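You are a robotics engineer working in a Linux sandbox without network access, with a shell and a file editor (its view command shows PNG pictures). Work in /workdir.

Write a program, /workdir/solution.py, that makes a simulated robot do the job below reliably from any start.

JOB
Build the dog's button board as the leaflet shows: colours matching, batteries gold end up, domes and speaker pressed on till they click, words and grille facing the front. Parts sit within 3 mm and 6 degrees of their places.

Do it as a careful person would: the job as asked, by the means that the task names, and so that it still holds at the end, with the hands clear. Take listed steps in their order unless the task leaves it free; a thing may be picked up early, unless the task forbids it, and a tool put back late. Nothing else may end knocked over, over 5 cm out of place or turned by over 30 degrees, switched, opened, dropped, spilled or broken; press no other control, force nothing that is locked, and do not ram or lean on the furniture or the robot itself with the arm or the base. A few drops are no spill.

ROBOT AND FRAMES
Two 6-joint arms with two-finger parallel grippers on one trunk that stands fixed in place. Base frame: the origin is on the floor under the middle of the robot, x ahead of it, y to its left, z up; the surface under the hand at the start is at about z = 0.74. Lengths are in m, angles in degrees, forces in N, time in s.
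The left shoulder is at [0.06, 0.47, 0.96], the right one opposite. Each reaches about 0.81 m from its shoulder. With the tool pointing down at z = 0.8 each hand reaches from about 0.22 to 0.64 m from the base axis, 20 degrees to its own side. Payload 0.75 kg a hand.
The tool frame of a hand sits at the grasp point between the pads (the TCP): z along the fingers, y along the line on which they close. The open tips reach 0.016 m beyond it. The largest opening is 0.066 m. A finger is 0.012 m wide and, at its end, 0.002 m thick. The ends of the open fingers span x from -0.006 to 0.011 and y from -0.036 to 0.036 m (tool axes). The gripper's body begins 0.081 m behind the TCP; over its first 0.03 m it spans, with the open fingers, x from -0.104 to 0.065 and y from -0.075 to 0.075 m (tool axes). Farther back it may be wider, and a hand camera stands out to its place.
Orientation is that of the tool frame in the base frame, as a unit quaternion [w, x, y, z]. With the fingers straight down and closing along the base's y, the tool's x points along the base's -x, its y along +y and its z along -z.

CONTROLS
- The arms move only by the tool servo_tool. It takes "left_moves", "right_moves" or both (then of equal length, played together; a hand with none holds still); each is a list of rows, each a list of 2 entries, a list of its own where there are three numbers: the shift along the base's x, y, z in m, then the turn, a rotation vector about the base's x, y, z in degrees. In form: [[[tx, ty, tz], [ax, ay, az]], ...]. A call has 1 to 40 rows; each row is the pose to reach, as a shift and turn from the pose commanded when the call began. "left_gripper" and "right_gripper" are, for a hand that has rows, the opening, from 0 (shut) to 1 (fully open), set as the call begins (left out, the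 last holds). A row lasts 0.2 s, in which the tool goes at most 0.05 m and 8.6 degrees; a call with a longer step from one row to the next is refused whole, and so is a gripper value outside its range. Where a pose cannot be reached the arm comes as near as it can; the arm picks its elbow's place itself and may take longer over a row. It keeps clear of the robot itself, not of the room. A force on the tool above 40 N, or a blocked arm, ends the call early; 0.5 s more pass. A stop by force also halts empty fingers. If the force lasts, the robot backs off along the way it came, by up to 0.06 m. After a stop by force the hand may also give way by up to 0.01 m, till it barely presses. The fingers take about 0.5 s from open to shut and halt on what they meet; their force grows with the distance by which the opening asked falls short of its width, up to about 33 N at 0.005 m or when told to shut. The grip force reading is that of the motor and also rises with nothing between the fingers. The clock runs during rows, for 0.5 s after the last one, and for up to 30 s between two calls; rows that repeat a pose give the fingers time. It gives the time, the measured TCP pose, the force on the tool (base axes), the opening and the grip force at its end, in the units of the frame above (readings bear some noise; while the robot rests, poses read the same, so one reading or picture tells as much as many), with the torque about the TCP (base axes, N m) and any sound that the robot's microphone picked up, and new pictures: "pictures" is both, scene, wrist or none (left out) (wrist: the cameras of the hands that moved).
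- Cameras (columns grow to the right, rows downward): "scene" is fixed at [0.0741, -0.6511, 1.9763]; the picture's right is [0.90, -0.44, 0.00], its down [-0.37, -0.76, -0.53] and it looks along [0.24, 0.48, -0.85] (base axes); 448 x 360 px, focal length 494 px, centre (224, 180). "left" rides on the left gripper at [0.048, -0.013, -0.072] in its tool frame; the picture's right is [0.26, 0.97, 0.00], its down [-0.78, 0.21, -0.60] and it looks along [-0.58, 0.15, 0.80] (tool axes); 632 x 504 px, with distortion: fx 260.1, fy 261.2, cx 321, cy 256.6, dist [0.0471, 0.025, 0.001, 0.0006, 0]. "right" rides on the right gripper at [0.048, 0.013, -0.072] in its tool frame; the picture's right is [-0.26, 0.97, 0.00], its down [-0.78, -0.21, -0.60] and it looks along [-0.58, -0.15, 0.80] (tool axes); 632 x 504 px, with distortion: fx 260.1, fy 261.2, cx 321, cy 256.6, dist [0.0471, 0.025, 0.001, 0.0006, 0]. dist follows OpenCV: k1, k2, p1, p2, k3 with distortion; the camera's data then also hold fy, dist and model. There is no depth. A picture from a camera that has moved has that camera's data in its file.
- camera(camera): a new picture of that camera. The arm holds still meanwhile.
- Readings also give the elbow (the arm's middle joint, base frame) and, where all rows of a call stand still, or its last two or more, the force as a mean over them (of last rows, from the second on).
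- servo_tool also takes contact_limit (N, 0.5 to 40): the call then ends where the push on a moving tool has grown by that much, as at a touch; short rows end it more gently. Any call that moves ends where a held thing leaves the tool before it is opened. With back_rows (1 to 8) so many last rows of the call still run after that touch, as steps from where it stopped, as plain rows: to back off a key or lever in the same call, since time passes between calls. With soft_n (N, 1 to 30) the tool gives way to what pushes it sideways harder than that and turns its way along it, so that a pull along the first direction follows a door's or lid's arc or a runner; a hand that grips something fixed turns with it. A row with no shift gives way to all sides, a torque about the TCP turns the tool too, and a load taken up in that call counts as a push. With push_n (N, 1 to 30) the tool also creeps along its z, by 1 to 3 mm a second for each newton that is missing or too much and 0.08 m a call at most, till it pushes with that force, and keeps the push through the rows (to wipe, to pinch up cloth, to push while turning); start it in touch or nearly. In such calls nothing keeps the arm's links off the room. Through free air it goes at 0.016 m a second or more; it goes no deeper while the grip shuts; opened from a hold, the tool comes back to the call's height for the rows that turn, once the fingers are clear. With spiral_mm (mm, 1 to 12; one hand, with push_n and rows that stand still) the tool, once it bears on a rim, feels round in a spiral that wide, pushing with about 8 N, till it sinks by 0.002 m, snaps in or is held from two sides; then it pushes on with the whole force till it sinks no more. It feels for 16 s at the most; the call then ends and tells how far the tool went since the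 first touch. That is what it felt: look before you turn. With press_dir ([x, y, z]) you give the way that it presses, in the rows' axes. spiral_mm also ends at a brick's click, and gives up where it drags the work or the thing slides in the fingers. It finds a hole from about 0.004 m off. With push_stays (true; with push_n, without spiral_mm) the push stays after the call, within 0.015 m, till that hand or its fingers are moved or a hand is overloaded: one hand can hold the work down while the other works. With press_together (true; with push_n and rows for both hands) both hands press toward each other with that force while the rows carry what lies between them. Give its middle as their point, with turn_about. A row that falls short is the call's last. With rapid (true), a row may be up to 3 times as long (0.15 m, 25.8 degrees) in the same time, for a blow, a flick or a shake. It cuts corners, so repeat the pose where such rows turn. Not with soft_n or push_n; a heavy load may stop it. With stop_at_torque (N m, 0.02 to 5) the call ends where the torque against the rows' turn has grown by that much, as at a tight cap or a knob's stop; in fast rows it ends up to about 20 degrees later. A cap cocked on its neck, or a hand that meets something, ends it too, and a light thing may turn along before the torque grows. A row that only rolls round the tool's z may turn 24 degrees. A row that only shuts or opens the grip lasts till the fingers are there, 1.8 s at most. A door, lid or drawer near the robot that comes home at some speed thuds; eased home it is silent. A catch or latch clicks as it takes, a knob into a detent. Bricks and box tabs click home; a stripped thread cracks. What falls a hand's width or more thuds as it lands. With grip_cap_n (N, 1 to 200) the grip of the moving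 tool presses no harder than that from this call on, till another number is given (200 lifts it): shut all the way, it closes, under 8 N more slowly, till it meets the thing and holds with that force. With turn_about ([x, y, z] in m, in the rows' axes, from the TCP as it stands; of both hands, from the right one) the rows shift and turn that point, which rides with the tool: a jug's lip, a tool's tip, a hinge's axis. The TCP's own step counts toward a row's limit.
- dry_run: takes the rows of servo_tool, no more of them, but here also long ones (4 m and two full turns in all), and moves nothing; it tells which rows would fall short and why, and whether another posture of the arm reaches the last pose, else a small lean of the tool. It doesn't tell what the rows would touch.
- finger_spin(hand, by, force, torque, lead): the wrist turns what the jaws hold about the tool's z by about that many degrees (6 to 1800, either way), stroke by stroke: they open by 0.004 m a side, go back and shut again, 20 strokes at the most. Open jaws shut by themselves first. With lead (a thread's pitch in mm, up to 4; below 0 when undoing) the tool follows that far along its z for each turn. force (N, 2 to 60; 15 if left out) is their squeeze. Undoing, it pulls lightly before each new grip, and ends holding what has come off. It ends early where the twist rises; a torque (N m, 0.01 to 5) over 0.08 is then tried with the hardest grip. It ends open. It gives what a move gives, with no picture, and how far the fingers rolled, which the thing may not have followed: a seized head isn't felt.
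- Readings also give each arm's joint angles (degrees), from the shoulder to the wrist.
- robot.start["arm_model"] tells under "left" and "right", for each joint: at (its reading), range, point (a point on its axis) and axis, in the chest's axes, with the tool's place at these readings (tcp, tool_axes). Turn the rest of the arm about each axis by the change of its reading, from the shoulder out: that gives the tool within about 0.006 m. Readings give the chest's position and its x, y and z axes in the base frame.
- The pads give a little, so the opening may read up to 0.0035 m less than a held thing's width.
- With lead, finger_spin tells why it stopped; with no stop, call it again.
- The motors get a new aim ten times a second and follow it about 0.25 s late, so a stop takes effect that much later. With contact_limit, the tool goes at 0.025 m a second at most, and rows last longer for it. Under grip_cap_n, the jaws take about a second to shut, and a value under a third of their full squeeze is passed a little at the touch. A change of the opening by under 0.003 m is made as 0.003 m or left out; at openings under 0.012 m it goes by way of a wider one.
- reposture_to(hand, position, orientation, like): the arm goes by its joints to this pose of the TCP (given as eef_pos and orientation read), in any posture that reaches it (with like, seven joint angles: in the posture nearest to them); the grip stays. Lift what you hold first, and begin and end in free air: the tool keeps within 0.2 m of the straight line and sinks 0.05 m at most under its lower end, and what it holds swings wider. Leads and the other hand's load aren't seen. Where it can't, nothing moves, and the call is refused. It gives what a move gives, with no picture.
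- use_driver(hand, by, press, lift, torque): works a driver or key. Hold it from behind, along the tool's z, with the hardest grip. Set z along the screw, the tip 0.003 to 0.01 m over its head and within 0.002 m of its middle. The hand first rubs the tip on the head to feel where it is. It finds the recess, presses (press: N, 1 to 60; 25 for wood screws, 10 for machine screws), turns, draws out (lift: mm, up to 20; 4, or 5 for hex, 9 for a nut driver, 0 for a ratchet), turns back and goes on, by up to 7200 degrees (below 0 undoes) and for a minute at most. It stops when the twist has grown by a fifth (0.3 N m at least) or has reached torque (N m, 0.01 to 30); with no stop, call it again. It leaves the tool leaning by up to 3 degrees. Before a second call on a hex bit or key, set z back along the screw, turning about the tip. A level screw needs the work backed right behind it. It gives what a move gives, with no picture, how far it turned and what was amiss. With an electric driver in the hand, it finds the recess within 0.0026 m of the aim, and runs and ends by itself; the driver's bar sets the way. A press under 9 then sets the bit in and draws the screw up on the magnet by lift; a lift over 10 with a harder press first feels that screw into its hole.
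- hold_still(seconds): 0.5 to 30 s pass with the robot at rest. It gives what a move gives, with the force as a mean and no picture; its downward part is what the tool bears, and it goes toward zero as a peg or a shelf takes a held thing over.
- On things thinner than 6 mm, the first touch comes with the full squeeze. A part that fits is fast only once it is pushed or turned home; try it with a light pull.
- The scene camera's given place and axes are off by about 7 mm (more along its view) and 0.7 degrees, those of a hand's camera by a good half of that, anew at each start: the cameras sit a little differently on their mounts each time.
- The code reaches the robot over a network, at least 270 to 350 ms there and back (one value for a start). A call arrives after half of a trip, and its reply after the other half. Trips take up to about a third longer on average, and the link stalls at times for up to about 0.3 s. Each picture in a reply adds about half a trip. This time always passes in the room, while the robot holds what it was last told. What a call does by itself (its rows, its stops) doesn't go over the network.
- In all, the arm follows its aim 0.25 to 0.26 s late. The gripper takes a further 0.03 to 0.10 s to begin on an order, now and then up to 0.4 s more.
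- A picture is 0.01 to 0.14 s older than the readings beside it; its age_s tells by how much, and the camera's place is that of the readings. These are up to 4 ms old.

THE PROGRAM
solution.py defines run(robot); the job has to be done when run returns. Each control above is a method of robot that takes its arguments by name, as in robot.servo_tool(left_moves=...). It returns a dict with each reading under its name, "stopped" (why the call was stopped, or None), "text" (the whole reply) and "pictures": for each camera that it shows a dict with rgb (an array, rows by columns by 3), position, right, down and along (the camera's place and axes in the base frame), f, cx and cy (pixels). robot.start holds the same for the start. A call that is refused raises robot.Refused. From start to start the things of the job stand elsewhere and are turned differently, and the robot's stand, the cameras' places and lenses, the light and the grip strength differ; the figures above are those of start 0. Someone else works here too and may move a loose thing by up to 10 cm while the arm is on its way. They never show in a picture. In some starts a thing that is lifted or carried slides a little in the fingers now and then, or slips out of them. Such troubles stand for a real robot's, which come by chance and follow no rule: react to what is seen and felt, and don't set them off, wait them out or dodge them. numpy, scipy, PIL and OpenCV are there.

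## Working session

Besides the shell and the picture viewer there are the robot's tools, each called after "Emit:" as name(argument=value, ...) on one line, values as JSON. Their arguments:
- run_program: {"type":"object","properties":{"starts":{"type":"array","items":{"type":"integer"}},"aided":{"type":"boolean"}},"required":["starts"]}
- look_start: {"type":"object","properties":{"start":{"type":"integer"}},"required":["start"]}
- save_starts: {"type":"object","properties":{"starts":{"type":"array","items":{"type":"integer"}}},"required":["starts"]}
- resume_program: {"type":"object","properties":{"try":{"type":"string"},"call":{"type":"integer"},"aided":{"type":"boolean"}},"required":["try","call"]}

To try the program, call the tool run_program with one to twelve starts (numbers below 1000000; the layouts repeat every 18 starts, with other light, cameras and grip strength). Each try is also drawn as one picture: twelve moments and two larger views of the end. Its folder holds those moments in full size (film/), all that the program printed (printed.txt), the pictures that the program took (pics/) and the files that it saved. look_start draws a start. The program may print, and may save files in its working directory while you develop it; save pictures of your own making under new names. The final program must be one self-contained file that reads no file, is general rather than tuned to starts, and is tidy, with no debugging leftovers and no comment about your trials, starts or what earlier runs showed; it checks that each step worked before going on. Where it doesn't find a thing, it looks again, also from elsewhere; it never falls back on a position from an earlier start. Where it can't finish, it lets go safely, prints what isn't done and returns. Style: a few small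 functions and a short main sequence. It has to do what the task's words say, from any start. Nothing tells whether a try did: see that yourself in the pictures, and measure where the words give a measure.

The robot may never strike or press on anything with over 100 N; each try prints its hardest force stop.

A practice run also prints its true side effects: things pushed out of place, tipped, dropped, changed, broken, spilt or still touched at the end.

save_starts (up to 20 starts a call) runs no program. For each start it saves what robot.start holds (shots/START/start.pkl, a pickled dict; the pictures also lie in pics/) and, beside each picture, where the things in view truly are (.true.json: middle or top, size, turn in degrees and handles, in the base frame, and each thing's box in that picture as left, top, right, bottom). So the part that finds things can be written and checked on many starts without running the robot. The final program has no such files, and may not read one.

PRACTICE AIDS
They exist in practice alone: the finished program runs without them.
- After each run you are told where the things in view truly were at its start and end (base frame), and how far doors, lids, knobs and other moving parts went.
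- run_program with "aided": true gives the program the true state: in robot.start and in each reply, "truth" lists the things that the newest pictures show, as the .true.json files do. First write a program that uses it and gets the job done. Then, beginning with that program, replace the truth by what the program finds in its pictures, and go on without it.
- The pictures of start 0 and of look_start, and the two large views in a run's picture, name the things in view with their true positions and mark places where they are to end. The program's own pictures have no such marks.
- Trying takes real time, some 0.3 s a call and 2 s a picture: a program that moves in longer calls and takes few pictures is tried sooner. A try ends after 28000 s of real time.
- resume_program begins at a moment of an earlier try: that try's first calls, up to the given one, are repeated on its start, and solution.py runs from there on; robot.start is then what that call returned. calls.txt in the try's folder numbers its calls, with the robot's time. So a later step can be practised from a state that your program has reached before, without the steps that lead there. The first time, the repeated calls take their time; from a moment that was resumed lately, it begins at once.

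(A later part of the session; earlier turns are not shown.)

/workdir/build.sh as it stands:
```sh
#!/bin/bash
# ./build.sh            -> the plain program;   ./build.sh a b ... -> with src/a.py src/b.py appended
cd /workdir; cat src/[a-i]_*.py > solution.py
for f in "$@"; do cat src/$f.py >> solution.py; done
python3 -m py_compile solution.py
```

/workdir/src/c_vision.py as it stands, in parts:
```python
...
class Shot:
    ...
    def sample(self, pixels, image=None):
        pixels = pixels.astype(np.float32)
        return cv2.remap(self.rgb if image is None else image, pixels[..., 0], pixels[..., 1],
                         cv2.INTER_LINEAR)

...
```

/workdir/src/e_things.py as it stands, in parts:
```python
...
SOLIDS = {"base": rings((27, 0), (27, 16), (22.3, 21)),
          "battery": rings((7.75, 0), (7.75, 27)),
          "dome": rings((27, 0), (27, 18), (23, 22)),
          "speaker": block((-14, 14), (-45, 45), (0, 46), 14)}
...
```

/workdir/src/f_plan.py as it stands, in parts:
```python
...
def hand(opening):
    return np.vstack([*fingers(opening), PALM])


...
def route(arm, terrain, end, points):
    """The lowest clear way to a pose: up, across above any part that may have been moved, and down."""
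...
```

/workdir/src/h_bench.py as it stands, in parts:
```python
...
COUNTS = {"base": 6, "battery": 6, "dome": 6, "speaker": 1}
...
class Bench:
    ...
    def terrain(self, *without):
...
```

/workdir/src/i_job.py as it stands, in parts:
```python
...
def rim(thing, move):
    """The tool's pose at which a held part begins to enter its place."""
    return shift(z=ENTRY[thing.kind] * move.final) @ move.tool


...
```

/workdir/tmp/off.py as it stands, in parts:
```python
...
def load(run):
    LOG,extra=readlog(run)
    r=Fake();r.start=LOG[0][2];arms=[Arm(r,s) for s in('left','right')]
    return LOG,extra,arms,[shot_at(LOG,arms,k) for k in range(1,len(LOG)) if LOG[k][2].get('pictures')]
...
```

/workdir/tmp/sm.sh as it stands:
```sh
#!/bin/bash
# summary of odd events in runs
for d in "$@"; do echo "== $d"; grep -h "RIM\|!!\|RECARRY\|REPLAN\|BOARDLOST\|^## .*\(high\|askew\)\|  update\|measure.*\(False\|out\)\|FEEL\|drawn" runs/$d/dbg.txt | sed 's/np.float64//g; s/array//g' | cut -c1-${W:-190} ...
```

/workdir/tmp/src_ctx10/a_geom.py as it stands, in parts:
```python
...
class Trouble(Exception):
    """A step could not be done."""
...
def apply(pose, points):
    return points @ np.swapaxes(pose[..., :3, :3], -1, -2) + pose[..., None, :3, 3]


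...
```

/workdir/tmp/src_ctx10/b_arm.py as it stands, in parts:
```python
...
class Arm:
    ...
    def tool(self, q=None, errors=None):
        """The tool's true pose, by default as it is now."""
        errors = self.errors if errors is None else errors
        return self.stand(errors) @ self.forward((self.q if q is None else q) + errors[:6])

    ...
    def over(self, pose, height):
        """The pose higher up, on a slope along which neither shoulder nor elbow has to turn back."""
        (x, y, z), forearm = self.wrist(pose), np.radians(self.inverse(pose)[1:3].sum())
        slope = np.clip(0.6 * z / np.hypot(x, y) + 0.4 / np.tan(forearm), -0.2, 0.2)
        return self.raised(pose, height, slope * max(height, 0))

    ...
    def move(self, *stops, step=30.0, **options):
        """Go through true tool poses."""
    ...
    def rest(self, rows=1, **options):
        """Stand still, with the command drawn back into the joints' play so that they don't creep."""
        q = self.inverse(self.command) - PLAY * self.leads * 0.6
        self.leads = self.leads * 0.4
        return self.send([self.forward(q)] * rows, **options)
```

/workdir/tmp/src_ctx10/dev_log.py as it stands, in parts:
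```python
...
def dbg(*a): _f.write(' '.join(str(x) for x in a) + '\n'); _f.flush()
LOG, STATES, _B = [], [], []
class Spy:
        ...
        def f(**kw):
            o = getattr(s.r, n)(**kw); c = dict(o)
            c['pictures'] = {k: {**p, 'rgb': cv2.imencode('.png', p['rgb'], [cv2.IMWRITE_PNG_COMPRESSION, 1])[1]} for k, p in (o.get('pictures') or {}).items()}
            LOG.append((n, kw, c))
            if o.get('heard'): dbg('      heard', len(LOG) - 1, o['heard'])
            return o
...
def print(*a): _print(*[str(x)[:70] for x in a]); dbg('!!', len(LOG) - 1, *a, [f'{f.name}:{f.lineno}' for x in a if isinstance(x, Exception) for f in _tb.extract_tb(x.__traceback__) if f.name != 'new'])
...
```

Emit:
run_program(starts=[75,72,78,80,81,84], aided=true)

```text
start 75: the program ran to its end; ended at 1357 s after 841 calls; force stops 0; side effects: none; picture: runs/037_start75/film.png
truly, at the start (base frame, m): button board middle [0.405, 0.094, 0.749], turned -89.0 degrees; red button base middle [0.241, 0.332, 0.75], turned -115.0 degrees; short battery middle [0.418, 0.335, 0.753], turned 8.0 degrees; yellow button base middle [0.394, 0.271, 0.75], turned -89.0 degrees; short battery middle [0.258, 0.268, 0.753], turned 64.0 degrees; blue button base middle [0.637, 0.383, 0.75], turned 69.0 degrees; short battery middle [0.216, -0.046, 0.753], turned -36.0 degrees; green button base middle [0.493, 0.437, 0.75], turned 111.0 degrees; short battery middle [0.357, -0.217, 0.753], turned -92.0 degrees; orange button base middle [0.276, 0.485, 0.75], turned -162.0 degrees; short battery middle [0.206, -0.162, 0.753], turned 171.0 degrees; purple button base middle [0.327, 0.378, 0.75], turned -113.0 degrees; short battery middle [0.312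, -0.066, 0.753], turned -100.0 degrees; red dome middle [0.297, -0.216, 0.751], turned -80.0 degrees; yellow dome middle [0.551, -0.203, 0.751], turned -96.0 degrees; blue dome middle [0.328, -0.129, 0.751], turned -75.0 degrees
truly, at the end (base frame, m): button board middle [0.404, 0.093, 0.749], turned -89.0 degrees; red button base middle [0.421, 0.172, 0.761], turned -157.0 degrees; yellow button base middle [0.421, 0.093, 0.761], turned -106.0 degrees; blue button base middle [0.423, 0.015, 0.761], turned 59.0 degrees; green button base middle [0.343, 0.17, 0.761], turned 91.0 degrees; orange button base middle [0.343, 0.092, 0.761], turned 169.0 degrees; purple button base middle [0.345, 0.014, 0.761], turned -152.0 degrees; red dome middle [0.421, 0.172, 0.778], turned -89.0 degrees; yellow dome middle [0.421, 0.093, 0.778], turned -86.0 degrees; blue dome middle [0.423, 0.015, 0.778], turned -87.0 degrees; green dome middle [0.343, 0.17, 0.778], turned -90.0 degrees; orange dome middle [0.343, 0.092, 0.778], turned -90.0 degrees; purple dome middle [0.345, 0.014, 0.778], turned -89.0 degrees; little speaker middle [0.482, 0.094, 0.774], turned -89.0 degrees; forked post middle [0.375, 0.507, 0.796], turned -92.0 degrees; forked post middle [0.375, 0.567, 0.796], turned -84.0 degrees
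fitted [6, 6, 6, 1] calls 842

start 72: the program ran to its end; ended at 1512 s after 925 calls; force stops 0; side effects: none; picture: runs/037_start72/film.png
truly, at the start (base frame, m): button board middle [0.52, -0.01, 0.749], turned -90.0 degrees; red button base middle [0.528, 0.161, 0.75], turned -83.0 degrees; short battery middle [0.423, 0.262, 0.753], turned 5.0 degrees; yellow button base middle [0.413, 0.175, 0.75], turned -7.0 degrees; short battery middle [0.322, 0.044, 0.753], turned -102.0 degrees; blue button base middle [0.66, 0.317, 0.75], turned -119.0 degrees; short battery middle [0.464, 0.242, 0.753], turned -163.0 degrees; green button base middle [0.536, 0.253, 0.75], turned -150.0 degrees; short battery middle [0.342, 0.262, 0.753], turned -103.0 degrees; orange button base middle [0.384, 0.379, 0.75], turned 113.0 degrees; short battery middle [0.47, 0.168, 0.753], turned -21.0 degrees; purple button base middle [0.561, 0.341, 0.75], turned -2.0 degrees; short battery middle [0.365, -0.192, 0.753], turned 132.0 degrees; red dome middle [0.428, -0.309, 0.751], turned -78.0 degrees; yellow dome middle [0.632, -0.312, 0.751], turned -115.0 degrees; blue dome middle [0.428, -0.189, 0.751], turned -79.0 degrees
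truly, at the end (base frame, m): button board middle [0.504, -0.027, 0.749], turned -93.0 degrees; red button base middle [0.526, 0.05, 0.761], turned -77.0 degrees; yellow button base middle [0.521, -0.028, 0.761], turned 1.0 degrees; blue button base middle [0.517, -0.106, 0.761], turned 149.0 degrees; green button base middle [0.448, 0.054, 0.761], turned 177.0 degrees; orange button base middle [0.445, -0.023, 0.761], turned 4.0 degrees; purple button base middle [0.44, -0.102, 0.761], turned -116.0 degrees; red dome middle [0.526, 0.05, 0.778], turned -93.0 degrees; yellow dome middle [0.521, -0.028, 0.778], turned -93.0 degrees; blue dome middle [0.517, -0.106, 0.778], turned -94.0 degrees; green dome middle [0.448, 0.054, 0.778], turned -93.0 degrees; orange dome middle [0.445, -0.023, 0.778], turned -92.0 degrees; purple dome middle [0.44, -0.102, 0.778], turned -94.0 degrees; little speaker middle [0.582, -0.031, 0.774], turned -93.0 degrees; forked post middle [0.475, 0.467, 0.796], turned -84.0 degrees; blue tube middle [0.43, 0.557, 0.786], turned -78.0 degrees
the yellow dome has moved
fitted [6, 6, 6, 1] calls 926

start 78: the program ran to its end; ended at 1491 s after 911 calls; force stops 0; side effects: none; picture: runs/037_start78/film.png
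truly, at the start (base frame, m): button board middle [0.52, 0.14, 0.749], turned -90.0 degrees; red button base middle [0.589, 0.493, 0.75], turned 53.0 degrees; short battery middle [0.339, 0.352, 0.753], turned 48.0 degrees; yellow button base middle [0.413, 0.339, 0.75], turned 179.0 degrees; short battery middle [0.323, 0.291, 0.753], turned -139.0 degrees; blue button base middle [0.606, 0.413, 0.75], turned -90.0 degrees; short battery middle [0.391, 0.083, 0.753], turned -73.0 degrees; green button base middle [0.725, 0.413, 0.75], turned -59.0 degrees; short battery middle [0.358, -0.144, 0.753], turned -179.0 degrees; orange button base middle [0.572, 0.33, 0.75], turned 44.0 degrees; short battery middle [0.492, 0.301, 0.753], turned -32.0 degrees; purple button base middle [0.448, 0.432, 0.75], turned -109.0 degrees; short battery middle [0.325, 0.012, 0.753], turned 34.0 degrees; red dome middle [0.42, -0.164, 0.751], turned -84.0 degrees; yellow dome middle [0.644, -0.169, 0.751], turned -120.0 degrees; blue dome middle [0.428, -0.029, 0.751], turned -91.0 degrees
truly, at the end (base frame, m): button board middle [0.517, 0.141, 0.749], turned -89.0 degrees; red button base middle [0.534, 0.219, 0.761], turned -37.0 degrees; yellow button base middle [0.535, 0.142, 0.761], turned 160.0 degrees; blue button base middle [0.536, 0.064, 0.761], turned -120.0 degrees; green button base middle [0.456, 0.219, 0.761], turned 91.0 degrees; orange button base middle [0.457, 0.141, 0.761], turned 15.0 degrees; purple button base middle [0.458, 0.062, 0.761], turned -148.0 degrees; red dome middle [0.534, 0.219, 0.778], turned -89.0 degrees; yellow dome middle [0.535, 0.142, 0.778], turned -90.0 degrees; blue dome middle [0.536, 0.064, 0.778], turned -90.0 degrees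; green dome middle [0.456, 0.219, 0.778], turned -90.0 degrees; orange dome middle [0.457, 0.141, 0.778], turned -92.0 degrees; purple dome middle [0.458, 0.062, 0.778], turned -88.0 degrees; little speaker middle [0.595, 0.142, 0.774], turned -89.0 degrees; forked post middle [0.475, 0.558, 0.796], turned -92.0 degrees; forked post middle [0.475, 0.618, 0.796], turned -84.0 degrees
fitted [6, 6, 6, 1] calls 912

start 80: the program ran to its end; ended at 1454 s after 923 calls; force stops 0; side effects: none; picture: runs/037_start80/film.png
truly, at the start (base frame, m): button board middle [0.511, 0.136, 0.749], turned -89.0 degrees; red button base middle [0.597, 0.492, 0.75], turned -16.0 degrees; short battery middle [0.306, 0.249, 0.753], turned -69.0 degrees; yellow button base middle [0.443, 0.319, 0.75], turned -5.0 degrees; short battery middle [0.352, 0.438, 0.753], turned -32.0 degrees; blue button base middle [0.596, 0.404, 0.75], turned -78.0 degrees; short battery middle [0.317, 0.03, 0.753], turned 38.0 degrees; green button base middle [0.575, 0.319, 0.75], turned -47.0 degrees; short battery middle [0.504, 0.321, 0.753], turned 60.0 degrees; orange button base middle [0.491, 0.446, 0.75], turned -106.0 degrees; short battery middle [0.317, 0.12, 0.753], turned -69.0 degrees; purple button base middle [0.721, 0.419, 0.75], turned -14.0 degrees; short battery middle [0.368, -0.241, 0.753], turned 151.0 degrees; red dome middle [0.42, -0.158, 0.751], turned -71.0 degrees; yellow dome middle [0.65, -0.144, 0.751], turned -131.0 degrees; blue dome middle [0.43, -0.045, 0.751], turned -72.0 degrees
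truly, at the end (base frame, m): button board middle [0.506, 0.139, 0.749], turned -91.0 degrees; red button base middle [0.525, 0.217, 0.761], turned 83.0 degrees; yellow button base middle [0.524, 0.139, 0.761], turned -25.0 degrees; blue button base middle [0.522, 0.061, 0.761], turned -120.0 degrees; green button base middle [0.447, 0.218, 0.761], turned -67.0 degrees; orange button base middle [0.445, 0.14, 0.761], turned -147.0 degrees; purple button base middle [0.444, 0.061, 0.761], turned -21.0 degrees; red dome middle [0.525, 0.217, 0.778], turned -90.0 degrees; yellow dome middle [0.524, 0.139, 0.778], turned -90.0 degrees; blue dome middle [0.522, 0.061, 0.778], turned -92.0 degrees; green dome middle [0.447, 0.218, 0.778], turned -91.0 degrees; orange dome middle [0.445, 0.14, 0.778], turned -90.0 degrees; purple dome middle [0.444, 0.061, 0.778], turned -91.0 degrees; little speaker middle [0.584, 0.137, 0.774], turned -91.0 degrees; forked post middle [0.475, 0.557, 0.796], turned -92.0 degrees; forked post middle [0.475, 0.617, 0.796], turned -84.0 degrees
fitted [6, 6, 6, 1] calls 924

start 81: the program ran to its end; ended at 1624 s after 981 calls; force stops 0; side effects: none; picture: runs/037_start81/film.png
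truly, at the start (base frame, m): button board middle [0.57, 0.09, 0.749], turned -90.0 degrees; red button base middle [0.577, 0.274, 0.75], turned -86.0 degrees; short battery middle [0.38, 0.253, 0.753], turned -163.0 degrees; yellow button base middle [0.485, 0.336, 0.75], turned -148.0 degrees; short battery middle [0.371, 0.076, 0.753], turned 18.0 degrees; blue button base middle [0.773, 0.381, 0.75], turned -81.0 degrees; short battery middle [0.352, 0.167, 0.753], turned 76.0 degrees; green button base middle [0.456, 0.447, 0.75], turned 162.0 degrees; short battery middle [0.385, 0.292, 0.753], turned -123.0 degrees; orange button base middle [0.615, 0.356, 0.75], turned -66.0 degrees; short battery middle [0.423, -0.27, 0.753], turned 122.0 degrees; purple button base middle [0.383, 0.357, 0.75], turned 50.0 degrees; short battery middle [0.508, 0.264, 0.753], turned -52.0 degrees; red dome middle [0.486, -0.183, 0.751], turned -70.0 degrees; yellow dome middle [0.693, -0.195, 0.751], turned -146.0 degrees; blue dome middle [0.479, -0.102, 0.751], turned -80.0 degrees
truly, at the end (base frame, m): button board middle [0.552, 0.104, 0.749], turned -87.0 degrees; red button base middle [0.565, 0.184, 0.761], turned -94.0 degrees; yellow button base middle [0.57, 0.106, 0.761], turned -164.0 degrees; blue button base middle [0.574, 0.028, 0.761], turned -108.0 degrees; green button base middle [0.487, 0.179, 0.761], turned 125.0 degrees; orange button base middle [0.492, 0.101, 0.761], turned -90.0 degrees; purple button base middle [0.496, 0.022, 0.761], turned 57.0 degrees; red dome middle [0.565, 0.184, 0.778], turned -86.0 degrees; yellow dome middle [0.57, 0.106, 0.778], turned -87.0 degrees; blue dome middle [0.574, 0.028, 0.778], turned -85.0 degrees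; green dome middle [0.487, 0.179, 0.778], turned -87.0 degrees; orange dome middle [0.492, 0.101, 0.778], turned -84.0 degrees; purple dome middle [0.496, 0.022, 0.778], turned -87.0 degrees; little speaker middle [0.63, 0.109, 0.774], turned -87.0 degrees; forked post middle [0.525, 0.508, 0.796], turned -92.0 degrees; forked post middle [0.525, 0.568, 0.796], turned -84.0 degrees
fitted [6, 6, 6, 1] calls 982

start 84: the program ran to its end; ended at 1491 s after 933 calls; force stops 0; side effects: none; picture: runs/037_start84/film.png
truly, at the start (base frame, m): button board middle [0.52, 0.14, 0.749], turned -90.0 degrees; red button base middle [0.542, 0.5, 0.75], turned 96.0 degrees; short battery middle [0.508, 0.353, 0.753], turned -68.0 degrees; yellow button base middle [0.44, 0.312, 0.75], turned -85.0 degrees; short battery middle [0.406, 0.455, 0.753], turned -20.0 degrees; blue button base middle [0.695, 0.412, 0.75], turned 125.0 degrees; short battery middle [0.39, 0.063, 0.753], turned -85.0 degrees; green button base middle [0.579, 0.34, 0.75], turned -82.0 degrees; short battery middle [0.384, 0.314, 0.753], turned 180.0 degrees; orange button base middle [0.395, 0.526, 0.75], turned 87.0 degrees; short battery middle [0.305, 0.008, 0.753], turned 140.0 degrees; purple button base middle [0.528, 0.415, 0.75], turned 1.0 degrees; short battery middle [0.326, 0.096, 0.748], turned -89.0 degrees; red dome middle [0.431, -0.152, 0.751], turned -81.0 degrees; yellow dome middle [0.61, -0.141, 0.751], turned -137.0 degrees; blue dome middle [0.435, -0.066, 0.751], turned -92.0 degrees
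truly, at the end (base frame, m): button board middle [0.52, 0.14, 0.749], turned -90.0 degrees; red button base middle [0.537, 0.219, 0.761], turned -14.0 degrees; yellow button base middle [0.537, 0.14, 0.761], turned -85.0 degrees; blue button base middle [0.537, 0.062, 0.761], turned 115.0 degrees; green button base middle [0.459, 0.219, 0.761], turned -102.0 degrees; orange button base middle [0.459, 0.14, 0.761], turned 66.0 degrees; purple button base middle [0.459, 0.061, 0.761], turned -41.0 degrees; red dome middle [0.537, 0.219, 0.778], turned -89.0 degrees; yellow dome middle [0.537, 0.14, 0.778], turned -90.0 degrees; blue dome middle [0.537, 0.062, 0.778], turned -89.0 degrees; green dome middle [0.459, 0.219, 0.778], turned -90.0 degrees; orange dome middle [0.459, 0.14, 0.778], turned -89.0 degrees; purple dome middle [0.459, 0.061, 0.778], turned -87.0 degrees; little speaker middle [0.598, 0.14, 0.774], turned -90.0 degrees; forked post middle [0.475, 0.557, 0.796], turned -92.0 degrees; forked post middle [0.475, 0.617, 0.796], turned -84.0 degrees
fitted [6, 6, 6, 1] calls 934
```

View /workdir/runs/037_start81/film.png

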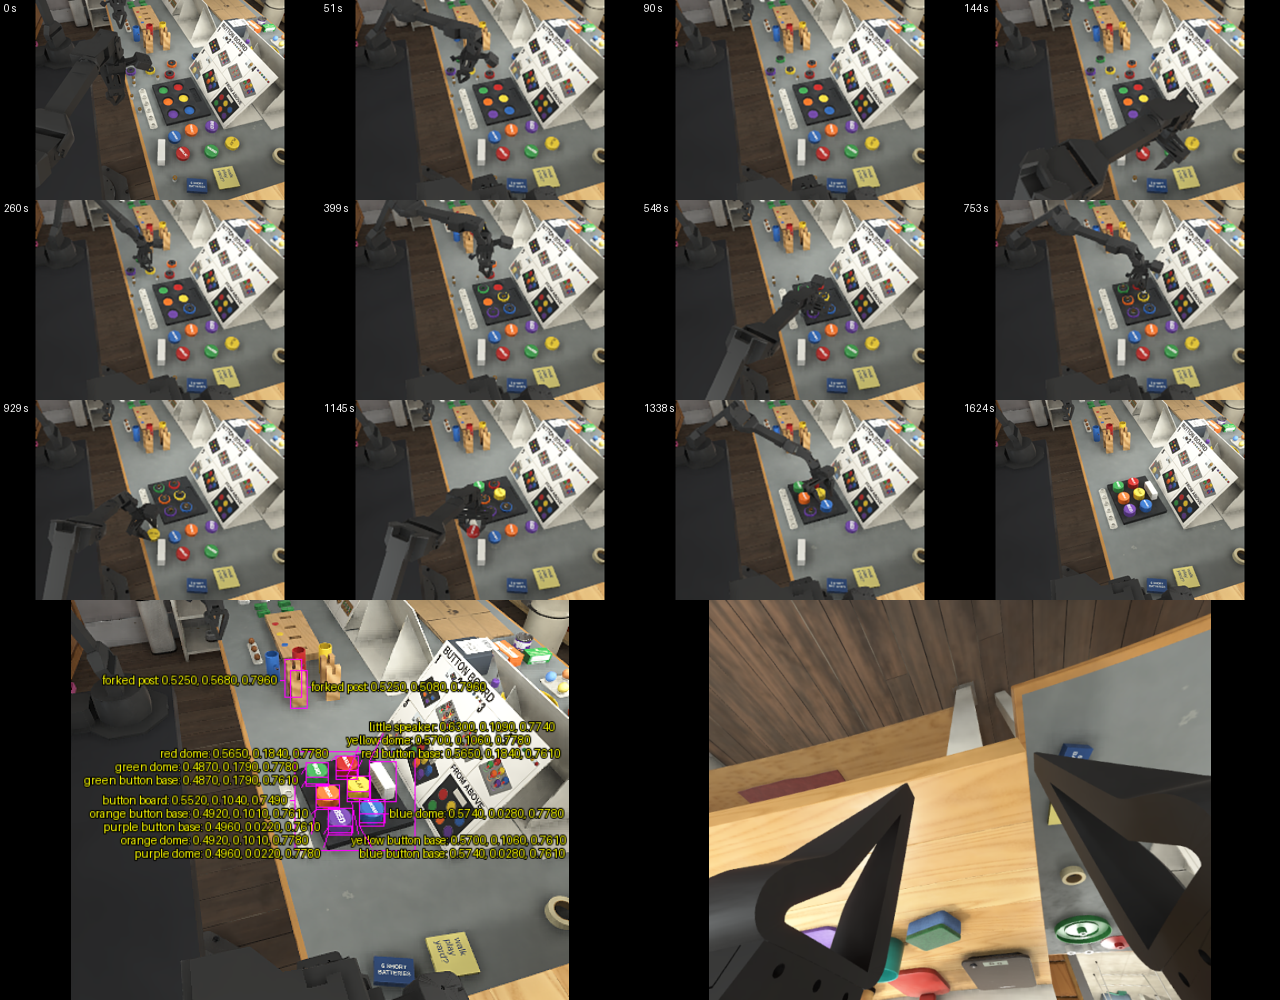

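```bash
cd /workdir; W=200 tmp/sm.sh 037_start{75,72,78,80,81,84} | grep -v "measure.*speaker False\|speaker high\|update 7[46]"
```

```text
== 037_start75
## drawn 512 [402.3  96.2 739.8] [0. 0. 0. 0. 0. 0.]
== 037_start72
    RECARRY 194
    REPLAN 194 True 1.4277241
    measure 517 gold battery False [-0.  0.  0.  0.  0.  0.] None true [537. -10. 768.] [15.0] board [520. -10. 749.] [-90.0]
## drawn 548 [515.1  -9.1 739.8] [-12.8 -14.7   0.    0.    0.   -2.1]
!! 622 the yellow dome has moved ['fit_all:1669', 'advance:1610', 'transfer:1534', 'pick:1392']
== 037_start78
## drawn 508 [522.8 138.5 739.8] [0. 0. 0. 0. 0. 0.]
== 037_start80
## drawn 517 [501.9 139.2 739.7] [0. 0. 0. 0. 0. 0.]
== 037_start81
    REPLAN 484 True 8.590412
    RECARRY 486
    REPLAN 486 True 2.1252701
## drawn 537 [568.9  94.3 739.8] [-14.1  12.2   0.    0.    0.    2.7]
== 037_start84
    measure 517 gold battery False [-0. -0.  0.  0.  0. -0.] None true [538. 140. 768.] [-50.0] board [520. 140. 749.] [-90.0]
## drawn 526 [516.7 136.7 739.7] [0. 0. 0. 0. 0. 0.]
```

```bash
cd /workdir; python3 - <<'E'
import pickle,glob,numpy as np
n=0
for r in sorted(glob.glob('runs/0[23]*/log.pkl')):
    try: LOG,_=pickle.load(open(r,'rb'))
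    except Exception: continue
    if len(LOG)<500: continue
    n+=1
    for k,(m,kw,o) in enumerate(LOG):
        if o.get('stopped') and 'left the tool' in o['stopped']:
            s='left' if 'left_moves' in kw or kw.get('hand')=='left' else 'right'
            print(r[5:-8],k,m,len(kw.get(s+'_moves',[])),o['stopped'][:20],np.round(np.array(o[s+'_eef_pos'])*1000),'was',LOG[k-1][2][s+'_opening'],o.get('heard'))
print(n)
E
grep -h "slipped" runs/0[23]*/dbg.txt | cut -c1-60; grep -l "slipped" runs/0[23]*/dbg.txt
```

```text
028_start30 211 servo_tool 3 stopped in row 3 (le [395. 525. 795.] was 0.0525 None
034_start56 285 servo_tool 6 stopped in row 6 (le [447. 150. 814.] was 0.0525 None
036_start75 795 servo_tool 4 stopped in row 2 (le [259. -95. 813.] was 0.0276 None
61
!! 214 the orange base slipped out ['fit_all:1595', 'advance
!! 205 the orange base slipped out ['fit_all:1633', 'advance
!! 288 the green base slipped out ['fit_all:1662', 'advance:
runs/028_start30/dbg.txt
runs/033_start40/dbg.txt
runs/034_start56/dbg.txt
```

```bash
cd /workdir; cat > src/x10.py <<'E'
import random as _r
_carry, _N = carry, Counter()
_WHEN = {k: set(_r.sample(range(7), 2)) for k in COUNTS}; _WHEN['speaker'] = {0}
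def carry(bench, thing, move):
    n = _N[thing.kind]; _N[thing.kind] += 1
    if n in _WHEN[thing.kind] and LOG[0][2].get('truth'):
        arm = move.arm
        load = np.vstack([hand(move.width), apply(inv(move.grip), SOLIDS[thing.kind][::3])])
        stops = route(arm, bench.terrain(thing), arm.over(rim(thing, move), 34), load)
        path = np.concatenate([arm.path(a, b, 30) for a, b in zip([arm.tool()] + stops, stops)])
        k = _r.randrange(len(path))
        arm.move(*path[:k + 1], step=40)
        p = (arm.tool() @ inv(move.grip))[:3, 3]
        arm.rest(3, opening=min(move.width + 12, 66)); arm.rest(3, opening=0)
        dbg('!! DROP', len(LOG) - 1, thing, p, 'on board', apply(inv(bench.board.pose), p[None])[0])
        raise Trouble('injected')
    return _carry(bench, thing, move)
def print(*a): dbg('!!', len(LOG) - 1, *a, [f'{f.name}:{f.lineno}' for x in a if isinstance(x, Exception) for f in _tb.extract_tb(x.__traceback__) if f.name != 'new'])
E
./build.sh dev_log x10
```

```text
(no output)
```

Emit:
run_program(starts=[91,93,95,96,86,89], aided=true)

```text
start 91: the program ran to its end; ended at 1189 s after 658 calls; force stops 0; side effects: none; picture: runs/038_start91/film.png
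truly, at the start (base frame, m): button board middle [0.499, 0.133, 0.749], turned -90.0 degrees; red button base middle [0.589, 0.305, 0.75], turned -83.0 degrees; short battery middle [0.343, 0.296, 0.753], turned 146.0 degrees; yellow button base middle [0.462, 0.328, 0.75], turned 111.0 degrees; short battery middle [0.308, 0.132, 0.753], turned 49.0 degrees; blue button base middle [0.588, 0.39, 0.75], turned 15.0 degrees; short battery middle [0.35, 0.351, 0.753], turned 110.0 degrees; green button base middle [0.488, 0.445, 0.75], turned 135.0 degrees; short battery middle [0.31, -0.016, 0.753], turned 26.0 degrees; orange button base middle [0.578, 0.48, 0.75], turned -161.0 degrees; short battery middle [0.329, -0.166, 0.753], turned 156.0 degrees; purple button base middle [0.379, 0.443, 0.75], turned -1.0 degrees; short battery middle [0.323, 0.093, 0.753], turned 145.0 degrees; red dome middle [0.432, -0.131, 0.751], turned -79.0 degrees; yellow dome middle [0.605, -0.167, 0.751], turned -88.0 degrees; blue dome middle [0.428, -0.047, 0.751], turned -88.0 degrees
truly, at the end (base frame, m): button board middle [0.499, 0.133, 0.749], turned -90.0 degrees; red button base middle [0.517, 0.212, 0.761], turned -77.0 degrees; short battery middle [0.517, 0.213, 0.768], turned 171.0 degrees; yellow button base middle [0.517, 0.133, 0.761], turned 91.0 degrees; short battery middle [0.517, 0.133, 0.768], turned 59.0 degrees; blue button base middle [0.517, 0.055, 0.761], turned -14.0 degrees; short battery middle [0.439, 0.211, 0.768], turned 92.0 degrees; green button base middle [0.439, 0.211, 0.761], turned 155.0 degrees; short battery middle [0.438, 0.133, 0.768], turned -5.0 degrees; orange button base middle [0.438, 0.133, 0.761], turned 149.0 degrees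; short battery middle [0.458, 0.021, 0.766], turned 126.0 degrees; purple button base middle [0.439, 0.056, 0.761], turned -51.0 degrees; short battery middle [0.439, 0.056, 0.768], turned 164.0 degrees; red dome middle [0.432, -0.131, 0.751], turned -79.0 degrees; yellow dome middle [0.605, -0.167, 0.751], turned -88.0 degrees; blue dome middle [0.428, -0.047, 0.751], turned -88.0 degrees
fitted [6, 5, 0, 0] calls 659

start 93: the program ran to its end; ended at 3862 s after 1911 calls; force stops 0; side effects: none; picture: runs/038_start93/film.png
truly, at the start (base frame, m): button board middle [0.405, 0.094, 0.749], turned -89.0 degrees; red button base middle [0.241, 0.332, 0.75], turned -115.0 degrees; short battery middle [0.418, 0.335, 0.753], turned 8.0 degrees; yellow button base middle [0.394, 0.271, 0.75], turned -89.0 degrees; short battery middle [0.258, 0.268, 0.753], turned 64.0 degrees; blue button base middle [0.637, 0.383, 0.75], turned 69.0 degrees; short battery middle [0.216, -0.046, 0.753], turned -36.0 degrees; green button base middle [0.493, 0.437, 0.75], turned 111.0 degrees; short battery middle [0.357, -0.217, 0.753], turned -92.0 degrees; orange button base middle [0.276, 0.485, 0.75], turned -162.0 degrees; short battery middle [0.206, -0.162, 0.753], turned 171.0 degrees; purple button base middle [0.327, 0.378, 0.75], turned -113.0 degrees; short battery middle [0.312, -0.066, 0.753], turned -100.0 degrees; red dome middle [0.297, -0.216, 0.751], turned -80.0 degrees; yellow dome middle [0.551, -0.203, 0.751], turned -96.0 degrees; blue dome middle [0.328, -0.129, 0.751], turned -75.0 degrees
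truly, at the end (base frame, m): button board middle [0.404, 0.093, 0.749], turned -89.0 degrees; yellow button base middle [0.422, 0.093, 0.761], turned -106.0 degrees; blue button base middle [0.422, 0.015, 0.761], turned 61.0 degrees; green button base middle [0.342, 0.169, 0.761], turned 102.0 degrees; short battery middle [0.342, 0.169, 0.768], turned -168.0 degrees; orange button base middle [0.343, 0.091, 0.761], turned 169.0 degrees; purple button base middle [0.345, 0.014, 0.761], turned -150.0 degrees; red dome middle [0.421, 0.171, 0.778], turned -89.0 degrees; yellow dome middle [0.422, 0.093, 0.778], turned -90.0 degrees; blue dome middle [0.422, 0.015, 0.778], turned -89.0 degrees; green dome middle [0.291, -0.048, 0.76], turned -46.0 degrees; orange dome middle [0.343, 0.091, 0.778], turned -91.0 degrees; purple dome middle [0.345, 0.014, 0.778], turned -89.0 degrees; little speaker middle [0.246, -0.112, 0.763], turned -94.0 degrees; forked post middle [0.375, 0.507, 0.796], turned -92.0 degrees; forked post middle [0.375, 0.567, 0.796], turned -84.0 degrees
fitted [6, 6, 5, 0] calls 1912

start 95: the program ran to its end; ended at 1964 s after 830 calls; force stops 0; side effects: none; picture: runs/038_start95/film.png
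truly, at the start (base frame, m): button board middle [0.42, 0.14, 0.749], turned -90.0 degrees; red button base middle [0.48, 0.488, 0.75], turned -165.0 degrees; short battery middle [0.419, 0.507, 0.753], turned -150.0 degrees; yellow button base middle [0.32, 0.435, 0.75], turned -89.0 degrees; short battery middle [0.391, 0.334, 0.753], turned 161.0 degrees; blue button base middle [0.638, 0.467, 0.75], turned -46.0 degrees; short battery middle [0.32, 0.298, 0.753], turned 33.0 degrees; green button base middle [0.5, 0.387, 0.75], turned 89.0 degrees; short battery middle [0.232, -0.213, 0.753], turned 116.0 degrees; orange button base middle [0.407, 0.401, 0.75], turned -68.0 degrees; short battery middle [0.339, 0.365, 0.753], turned -90.0 degrees; purple button base middle [0.237, 0.426, 0.75], turned 179.0 degrees; short battery middle [0.285, 0.25, 0.753], turned -63.0 degrees; red dome middle [0.336, -0.133, 0.751], turned -70.0 degrees; yellow dome middle [0.508, -0.164, 0.751], turned -138.0 degrees; blue dome middle [0.305, -0.048, 0.751], turned -87.0 degrees
truly, at the end (base frame, m): button board middle [0.42, 0.14, 0.749], turned -90.0 degrees; red button base middle [0.437, 0.219, 0.761], turned -126.0 degrees; short battery middle [0.419, 0.507, 0.753], turned -150.0 degrees; yellow button base middle [0.438, 0.14, 0.761], turned -129.0 degrees; short battery middle [0.391, 0.334, 0.753], turned 161.0 degrees; blue button base middle [0.455, 0.329, 0.75], turned 149.0 degrees; short battery middle [0.32, 0.298, 0.753], turned 33.0 degrees; green button base middle [0.359, 0.219, 0.761], turned 59.0 degrees; short battery middle [0.232, -0.213, 0.753], turned 116.0 degrees; orange button base middle [0.359, 0.141, 0.761], turned -107.0 degrees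; short battery middle [0.339, 0.365, 0.753], turned -90.0 degrees; purple button base middle [0.359, 0.063, 0.761], turned 129.0 degrees; short battery middle [0.285, 0.25, 0.753], turned -63.0 degrees; red dome middle [0.336, -0.133, 0.751], turned -70.0 degrees; yellow dome middle [0.508, -0.164, 0.751], turned -138.0 degrees; blue dome middle [0.305, -0.048, 0.751], turned -87.0 degrees
fitted [5, 0, 0, 0] calls 831

start 96: the program ran to its end; ended at 2374 s after 983 calls; force stops 0; side effects: none; picture: runs/038_start96/film.png
truly, at the start (base frame, m): button board middle [0.52, 0.14, 0.749], turned -90.0 degrees; red button base middle [0.589, 0.492, 0.75], turned 53.0 degrees; short battery middle [0.339, 0.352, 0.753], turned 48.0 degrees; yellow button base middle [0.413, 0.339, 0.75], turned 179.0 degrees; short battery middle [0.323, 0.291, 0.753], turned -139.0 degrees; blue button base middle [0.606, 0.413, 0.75], turned -90.0 degrees; short battery middle [0.391, 0.082, 0.753], turned -73.0 degrees; green button base middle [0.725, 0.413, 0.75], turned -59.0 degrees; short battery middle [0.358, -0.144, 0.753], turned -179.0 degrees; orange button base middle [0.572, 0.33, 0.75], turned 44.0 degrees; short battery middle [0.492, 0.301, 0.753], turned -32.0 degrees; purple button base middle [0.448, 0.432, 0.75], turned -109.0 degrees; short battery middle [0.325, 0.012, 0.753], turned 34.0 degrees; red dome middle [0.42, -0.164, 0.751], turned -84.0 degrees; yellow dome middle [0.644, -0.169, 0.751], turned -120.0 degrees; blue dome middle [0.428, -0.029, 0.751], turned -91.0 degrees
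truly, at the end (base frame, m): button board middle [0.52, 0.14, 0.749], turned -90.0 degrees; red button base middle [0.537, 0.218, 0.761], turned -37.0 degrees; short battery middle [0.339, 0.352, 0.753], turned 48.0 degrees; yellow button base middle [0.538, 0.14, 0.761], turned 159.0 degrees; short battery middle [0.323, 0.291, 0.753], turned -139.0 degrees; blue button base middle [0.538, 0.061, 0.761], turned -120.0 degrees; green button base middle [0.526, 0.491, 0.75], turned -118.0 degrees; short battery middle [0.358, -0.144, 0.753], turned -179.0 degrees; short battery middle [0.492, 0.301, 0.753], turned -32.0 degrees; purple button base middle [0.46, 0.063, 0.761], turned -154.0 degrees; red dome middle [0.42, -0.164, 0.751], turned -84.0 degrees; yellow dome middle [0.644, -0.169, 0.751], turned -120.0 degrees; green dome middle [0.503, -0.137, 0.751], turned -48.0 degrees; orange dome middle [0.511, -0.044, 0.751], turned -103.0 degrees; purple dome middle [0.591, -0.077, 0.751], turned -89.0 degrees; little speaker middle [0.339, -0.066, 0.763], turned -110.0 degrees
fitted [5, 0, 0, 0] calls 984

start 86: the program ran to its end; ended at 1889 s after 1099 calls; force stops 0; side effects: none; picture: runs/038_start86/film.png
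truly, at the start (base frame, m): button board middle [0.459, 0.088, 0.749], turned -89.0 degrees; red button base middle [0.502, 0.282, 0.75], turned 15.0 degrees; short battery middle [0.371, 0.287, 0.753], turned -58.0 degrees; yellow button base middle [0.293, 0.292, 0.75], turned 116.0 degrees; short battery middle [0.409, 0.296, 0.753], turned 87.0 degrees; blue button base middle [0.625, 0.408, 0.75], turned -55.0 degrees; short battery middle [0.428, 0.248, 0.753], turned 163.0 degrees; green button base middle [0.517, 0.448, 0.75], turned 175.0 degrees; short battery middle [0.288, -0.186, 0.753], turned -19.0 degrees; orange button base middle [0.492, 0.362, 0.75], turned -90.0 degrees; short battery middle [0.265, 0.196, 0.753], turned 168.0 degrees; purple button base middle [0.356, 0.419, 0.75], turned 120.0 degrees; short battery middle [0.279, 0.045, 0.753], turned -31.0 degrees; red dome middle [0.383, -0.182, 0.751], turned -83.0 degrees; yellow dome middle [0.601, -0.189, 0.751], turned -134.0 degrees; blue dome middle [0.374, -0.098, 0.751], turned -79.0 degrees
truly, at the end (base frame, m): button board middle [0.458, 0.087, 0.749], turned -89.0 degrees; red button base middle [0.475, 0.166, 0.761], turned -7.0 degrees; yellow button base middle [0.475, 0.088, 0.761], turned 121.0 degrees; blue button base middle [0.477, 0.009, 0.761], turned -106.0 degrees; green button base middle [0.396, 0.163, 0.761], turned -164.0 degrees; orange button base middle [0.397, 0.085, 0.761], turned -167.0 degrees; purple button base middle [0.399, 0.007, 0.761], turned 95.0 degrees; red dome middle [0.475, 0.166, 0.778], turned -88.0 degrees; yellow dome middle [0.475, 0.088, 0.778], turned -89.0 degrees; blue dome middle [0.477, 0.009, 0.778], turned -88.0 degrees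; green dome middle [0.396, 0.163, 0.778], turned -89.0 degrees; orange dome middle [0.397, 0.085, 0.778], turned -90.0 degrees; purple dome middle [0.399, 0.007, 0.778], turned -89.0 degrees; little speaker middle [0.536, 0.089, 0.774], turned -89.0 degrees; forked post middle [0.425, 0.507, 0.796], turned -92.0 degrees; forked post middle [0.425, 0.567, 0.796], turned -84.0 degrees
fitted [6, 6, 6, 1] calls 1100

start 89: the program ran to its end; ended at 3176 s after 1589 calls; force stops 0; side effects: none; picture: runs/038_start89/film.png
truly, at the start (base frame, m): button board middle [0.42, 0.04, 0.749], turned -90.0 degrees; red button base middle [0.491, 0.216, 0.75], turned 8.0 degrees; short battery middle [0.291, 0.212, 0.753], turned 129.0 degrees; yellow button base middle [0.337, 0.314, 0.75], turned 150.0 degrees; short battery middle [0.225, -0.076, 0.753], turned -123.0 degrees; blue button base middle [0.355, 0.399, 0.75], turned 89.0 degrees; short battery middle [0.331, 0.208, 0.753], turned -160.0 degrees; green button base middle [0.456, 0.357, 0.75], turned 134.0 degrees; short battery middle [0.234, 0.208, 0.753], turned 153.0 degrees; orange button base middle [0.413, 0.222, 0.75], turned -76.0 degrees; short battery middle [0.318, -0.124, 0.753], turned 115.0 degrees; purple button base middle [0.542, 0.364, 0.75], turned -87.0 degrees; short battery middle [0.278, -0.294, 0.753], turned 159.0 degrees; red dome middle [0.34, -0.262, 0.751], turned -92.0 degrees; yellow dome middle [0.556, -0.251, 0.751], turned -120.0 degrees; blue dome middle [0.317, -0.185, 0.751], turned -94.0 degrees
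truly, at the end (base frame, m): button board middle [0.42, 0.04, 0.749], turned -90.0 degrees; red button base middle [0.438, 0.117, 0.761], turned -3.0 degrees; yellow button base middle [0.438, 0.04, 0.761], turned 141.0 degrees; blue button base middle [0.438, -0.038, 0.761], turned -164.0 degrees; green button base middle [0.36, 0.117, 0.761], turned 137.0 degrees; orange button base middle [0.36, 0.039, 0.761], turned -96.0 degrees; purple button base middle [0.36, -0.039, 0.761], turned -138.0 degrees; short battery middle [0.36, 0.039, 0.768], turned -160.0 degrees; red dome middle [0.438, 0.117, 0.778], turned -90.0 degrees; yellow dome middle [0.438, 0.04, 0.778], turned -89.0 degrees; blue dome middle [0.438, -0.038, 0.778], turned -90.0 degrees; green dome middle [0.36, 0.117, 0.778], turned -90.0 degrees; orange dome middle [0.434, -0.096, 0.763], turned -148.0 degrees; purple dome middle [0.36, -0.039, 0.778], turned -89.0 degrees; little speaker middle [0.256, -0.169, 0.763], turned -91.0 degrees; forked post middle [0.375, 0.457, 0.796], turned -92.0 degrees
fitted [6, 6, 5, 0] calls 1590
```

```bash
cd /workdir; ./build.sh; for s in 91 93 95 96 86 89; do echo == $s; grep -h "!!\|  update" runs/038_start$s/dbg.txt | sed "s/np.float64//g; s/array//g; s/\['fit_all.*//; s/cpu.*//; s/  */ /g" | grep -v "slipped out" | awk '{k=$0; sub(/update [0-9]+ [0-9]+/,"",k); gsub(/[0-9.]+/,"",k); if(k!=p) print; p=k}' | cut -c1-150 | head -28; done
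```

```text
== 91
 update 74 34 [6, 6, 6, 1] [] 
!! DROP 91 orange base [483.2 245.5 790.2] on board [-17. 110.7 50.3]
 update 103 4 [6, 6, 6, 1] [('orange base', ([483.1, 244.7, 768.3]), (1.0))] 
!! DROP 241 red base [521.7 211.9 784.1] on board [20.8 76.8 44.3]
 update 253 4 [6, 6, 6, 1] [('red base', ([519.6, 212.7, 765.9]), (0.99))] 
!! 324 the red base has moved 
!! DROP 350 gold battery [ 354.4 -119.9 815.8] on board [-145.1 -255.3 76. ]
 update 362 4 [6, 6, 6, 1] [('gold battery', ([ 423.6, -219. , 747.7]), (0.0))] 
!! 405 the gold battery is not where it was 
 update 416 4 [6, 6, 6, 1] [('gold battery', ([ 422.7, -219.1, 747.7]), (0.0))] 
 update 572 4 [6, 5, 6, 1] [] 
 update 621 24 [6, 6, 6, 1] [('gold battery', ([ 423.3, -218.8, 747.7]), (0.0))] 
!! DROP 636 gold battery [522.1 59. 806.8] on board [ 21.3 -76. 67. ]
 update 649 4 [6, 6, 6, 1] [('gold battery', ([460.4, 22. , 765.6]), (-0.0))] 
 update 657 4 [6, 6, 6, 1] [('gold battery', ([460. , 21.6, 765.7]), (-0.1))] 
!! 657 Stopped, as not every battery could be fitted. Not fitted: {'base': 0, 'battery': 1, 'dome': 6, 'speaker': 1} []
== 93
 update 76 34 [6, 6, 6, 1] [] 
!! DROP 92 green base [449.9 375.1 794.2] on board [ 50.2 277.9 54.3]
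 update 104 4 [6, 6, 6, 1] [] 
!! DROP 186 red base [402.8 193.5 792.5] on board [ 0.8 96.9 52.6]
 update 198 4 [6, 6, 6, 1] [('red base', ([403.9, 192.9, 768.9]), (1.0))] 
!! 343 something is in the way at the gold battery 
 update 354 4 [6, 6, 6, 1] [] 
!! 356 the gold battery is not where it was 
 update 367 4 [6, 6, 6, 1] [] 
!! 373 something is in the way at the gold battery 
 update 384 4 [6, 6, 6, 1] [] 
!! 386 the gold battery is not where it was 
 update 397 4 [6, 6, 6, 1] [] 
!! 399 the gold battery is not where it was 
 update 410 4 [6, 6, 6, 1] [] 
!! 412 the gold battery is not where it was 
 update 423 4 [6, 6, 6, 1] [] 
!! 432 something is in the way at the gold battery 
 update 443 4 [6, 6, 6, 1] [] 
!! 447 something is in the way at the gold battery 
 update 458 4 [6, 6, 6, 1] [] 
!! 466 something is in the way at the gold battery 
 update 477 4 [6, 6, 6, 1] [] 
!! 482 something is in the way at the gold battery 
 update 493 4 [6, 6, 6, 1] [] 
!! 501 something is in the way at the gold battery 
 update 512 4 [6, 6, 6, 1] [] 
!! 517 something is in the way at the gold battery 
== 95
 update 76 34 [6, 6, 6, 1] [] 
!! DROP 158 blue base [573.5 334.8 896.1] on board [151.7 194.3 156.1]
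 update 170 4 [5, 6, 6, 1] [] 
!! 829 Stopped, as not every base could be fitted. Not fitted: {'base': 1, 'battery': 6, 'dome': 6, 'speaker': 1} []
== 96
 update 74 34 [6, 6, 6, 1] [] 
!! DROP 92 green base [669. 346.3 899. ] on board [145.9 207. 159.2]
 update 104 4 [5, 6, 6, 1] [] 
!! 982 Stopped, as not every base could be fitted. Not fitted: {'base': 1, 'battery': 6, 'dome': 6, 'speaker': 1} []
== 86
 update 74 34 [6, 6, 6, 1] [] 
!! DROP 125 blue base [486.5 38.3 813.7] on board [ 30.3 -51.7 73.8]
 update 137 4 [6, 6, 6, 1] [('blue base', ([486. , 37.6, 768.8]), (1.0))] 
!! DROP 188 purple base [393.7 39.8 796.9] on board [-62.4 -48.2 57. ]
 update 200 4 [6, 6, 6, 1] [('purple base', ([392.6, 39.1, 769.1]), (1.0))] 
!! DROP 430 gold battery [374.5 248.7 794. ] on board [-77.1 161.2 54.2]
 update 442 4 [6, 6, 6, 1] [('gold battery', ([363.5, 260.6, 747.7]), (0.0))] 
!! DROP 571 gold battery [472. 167.5 801.6] on board [19. 77.9 61.7]
 update 583 4 [6, 6, 6, 1] [('gold battery', ([472.5, 167.6, 768.3]), (1.0))] 
!! DROP 709 green dome [ 498.8 -218.5 786.3] on board [ 38.7 -308.4 46.4]
 update 721 4 [6, 6, 6, 1] [] 
!! DROP 806 yellow dome [ 592.1 -191.7 774.1] on board [ 131.7 -283.1 34.2]
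 update 818 4 [6, 6, 6, 1] [] 
!! DROP 1010 white speaker [290.8 -97.4 773.8] on board [-167.5 -181.4 33.9]
 update 1023 4 [6, 6, 6, 1] [] 
== 89
 update 76 34 [6, 6, 6, 1] [] 
!! DROP 94 blue base [336.9 116.5 798.1] on board [-84.4 76.5 58.4]
 update 106 4 [6, 6, 6, 1] [('blue base', ([337.8, 115.1, 769. ]), (1.0))] 
!! DROP 134 green base [363.9 114.7 790.1] on board [-57.1 74.4 50.4]
 update 146 4 [5, 6, 6, 1] [('blue base', ([325. , 108.3, 768.7]), (1.0))] 
 update 195 24 [5, 6, 6, 1] [('blue base', ([324.7, 108.3, 768.8]), (1.0))] 
!! 224 something is in the way at the blue base 
 update 235 4 [5, 6, 6, 1] [('blue base', ([324.3, 107.8, 768.8]), (1.0))] 
!! 313 something is in the way at the blue base 
 update 325 4 [5, 6, 6, 1] [('blue base', ([324.3, 108. , 768.9]), (1.0))] 
 update 374 24 [5, 6, 6, 1] [('blue base', ([324.1, 107.9, 768.6]), (1.0))] 
 update 444 4 [6, 6, 6, 1] [('green base', ([359.4, 116. , 766.6]), (0.98))] 
!! 693 the gold battery is not where it was 
 update 704 4 [6, 6, 6, 1] [] 
!! 783 the gold battery is not where it was 
 update 794 4 [6, 6, 6, 1] [] 
!! DROP 811 gold battery [327.5 161.2 795.6] on board [-92.9 120. 55.8]
 update 823 4 [6, 6, 6, 1] [('gold battery', ([328.4, 159.9, 771.5]), (1.0))] 
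!! DROP 876 gold battery [363.7 121.4 798.2] on board [-57.4 80.9 58.4]
 update 888 4 [6, 6, 6, 1] [('gold battery', ([379.9, 192.8, 747.7]), (0.0))] 
!! DROP 1079 yellow dome [451.4 12.4 803.9] on board [ 29.7 -27.7 64.1]
 update 1092 4 [6, 6, 5, 1] [] 
 update 1141 24 [6, 6, 6, 1] [('yellow dome', ([447.3, 22.7, 780.2]), (0.92))] 
!! DROP 1229 orange dome [381. -47.3 810.4] on board [-40.6 -86.8 70.7]
 update 1241 4 [6, 6, 5, 1] [] 
!! 1588 Stopped, as not every dome could be fitted. Not fitted: {'base': 0, 'battery': 0, 'dome': 1, 'speaker': 1} []
```

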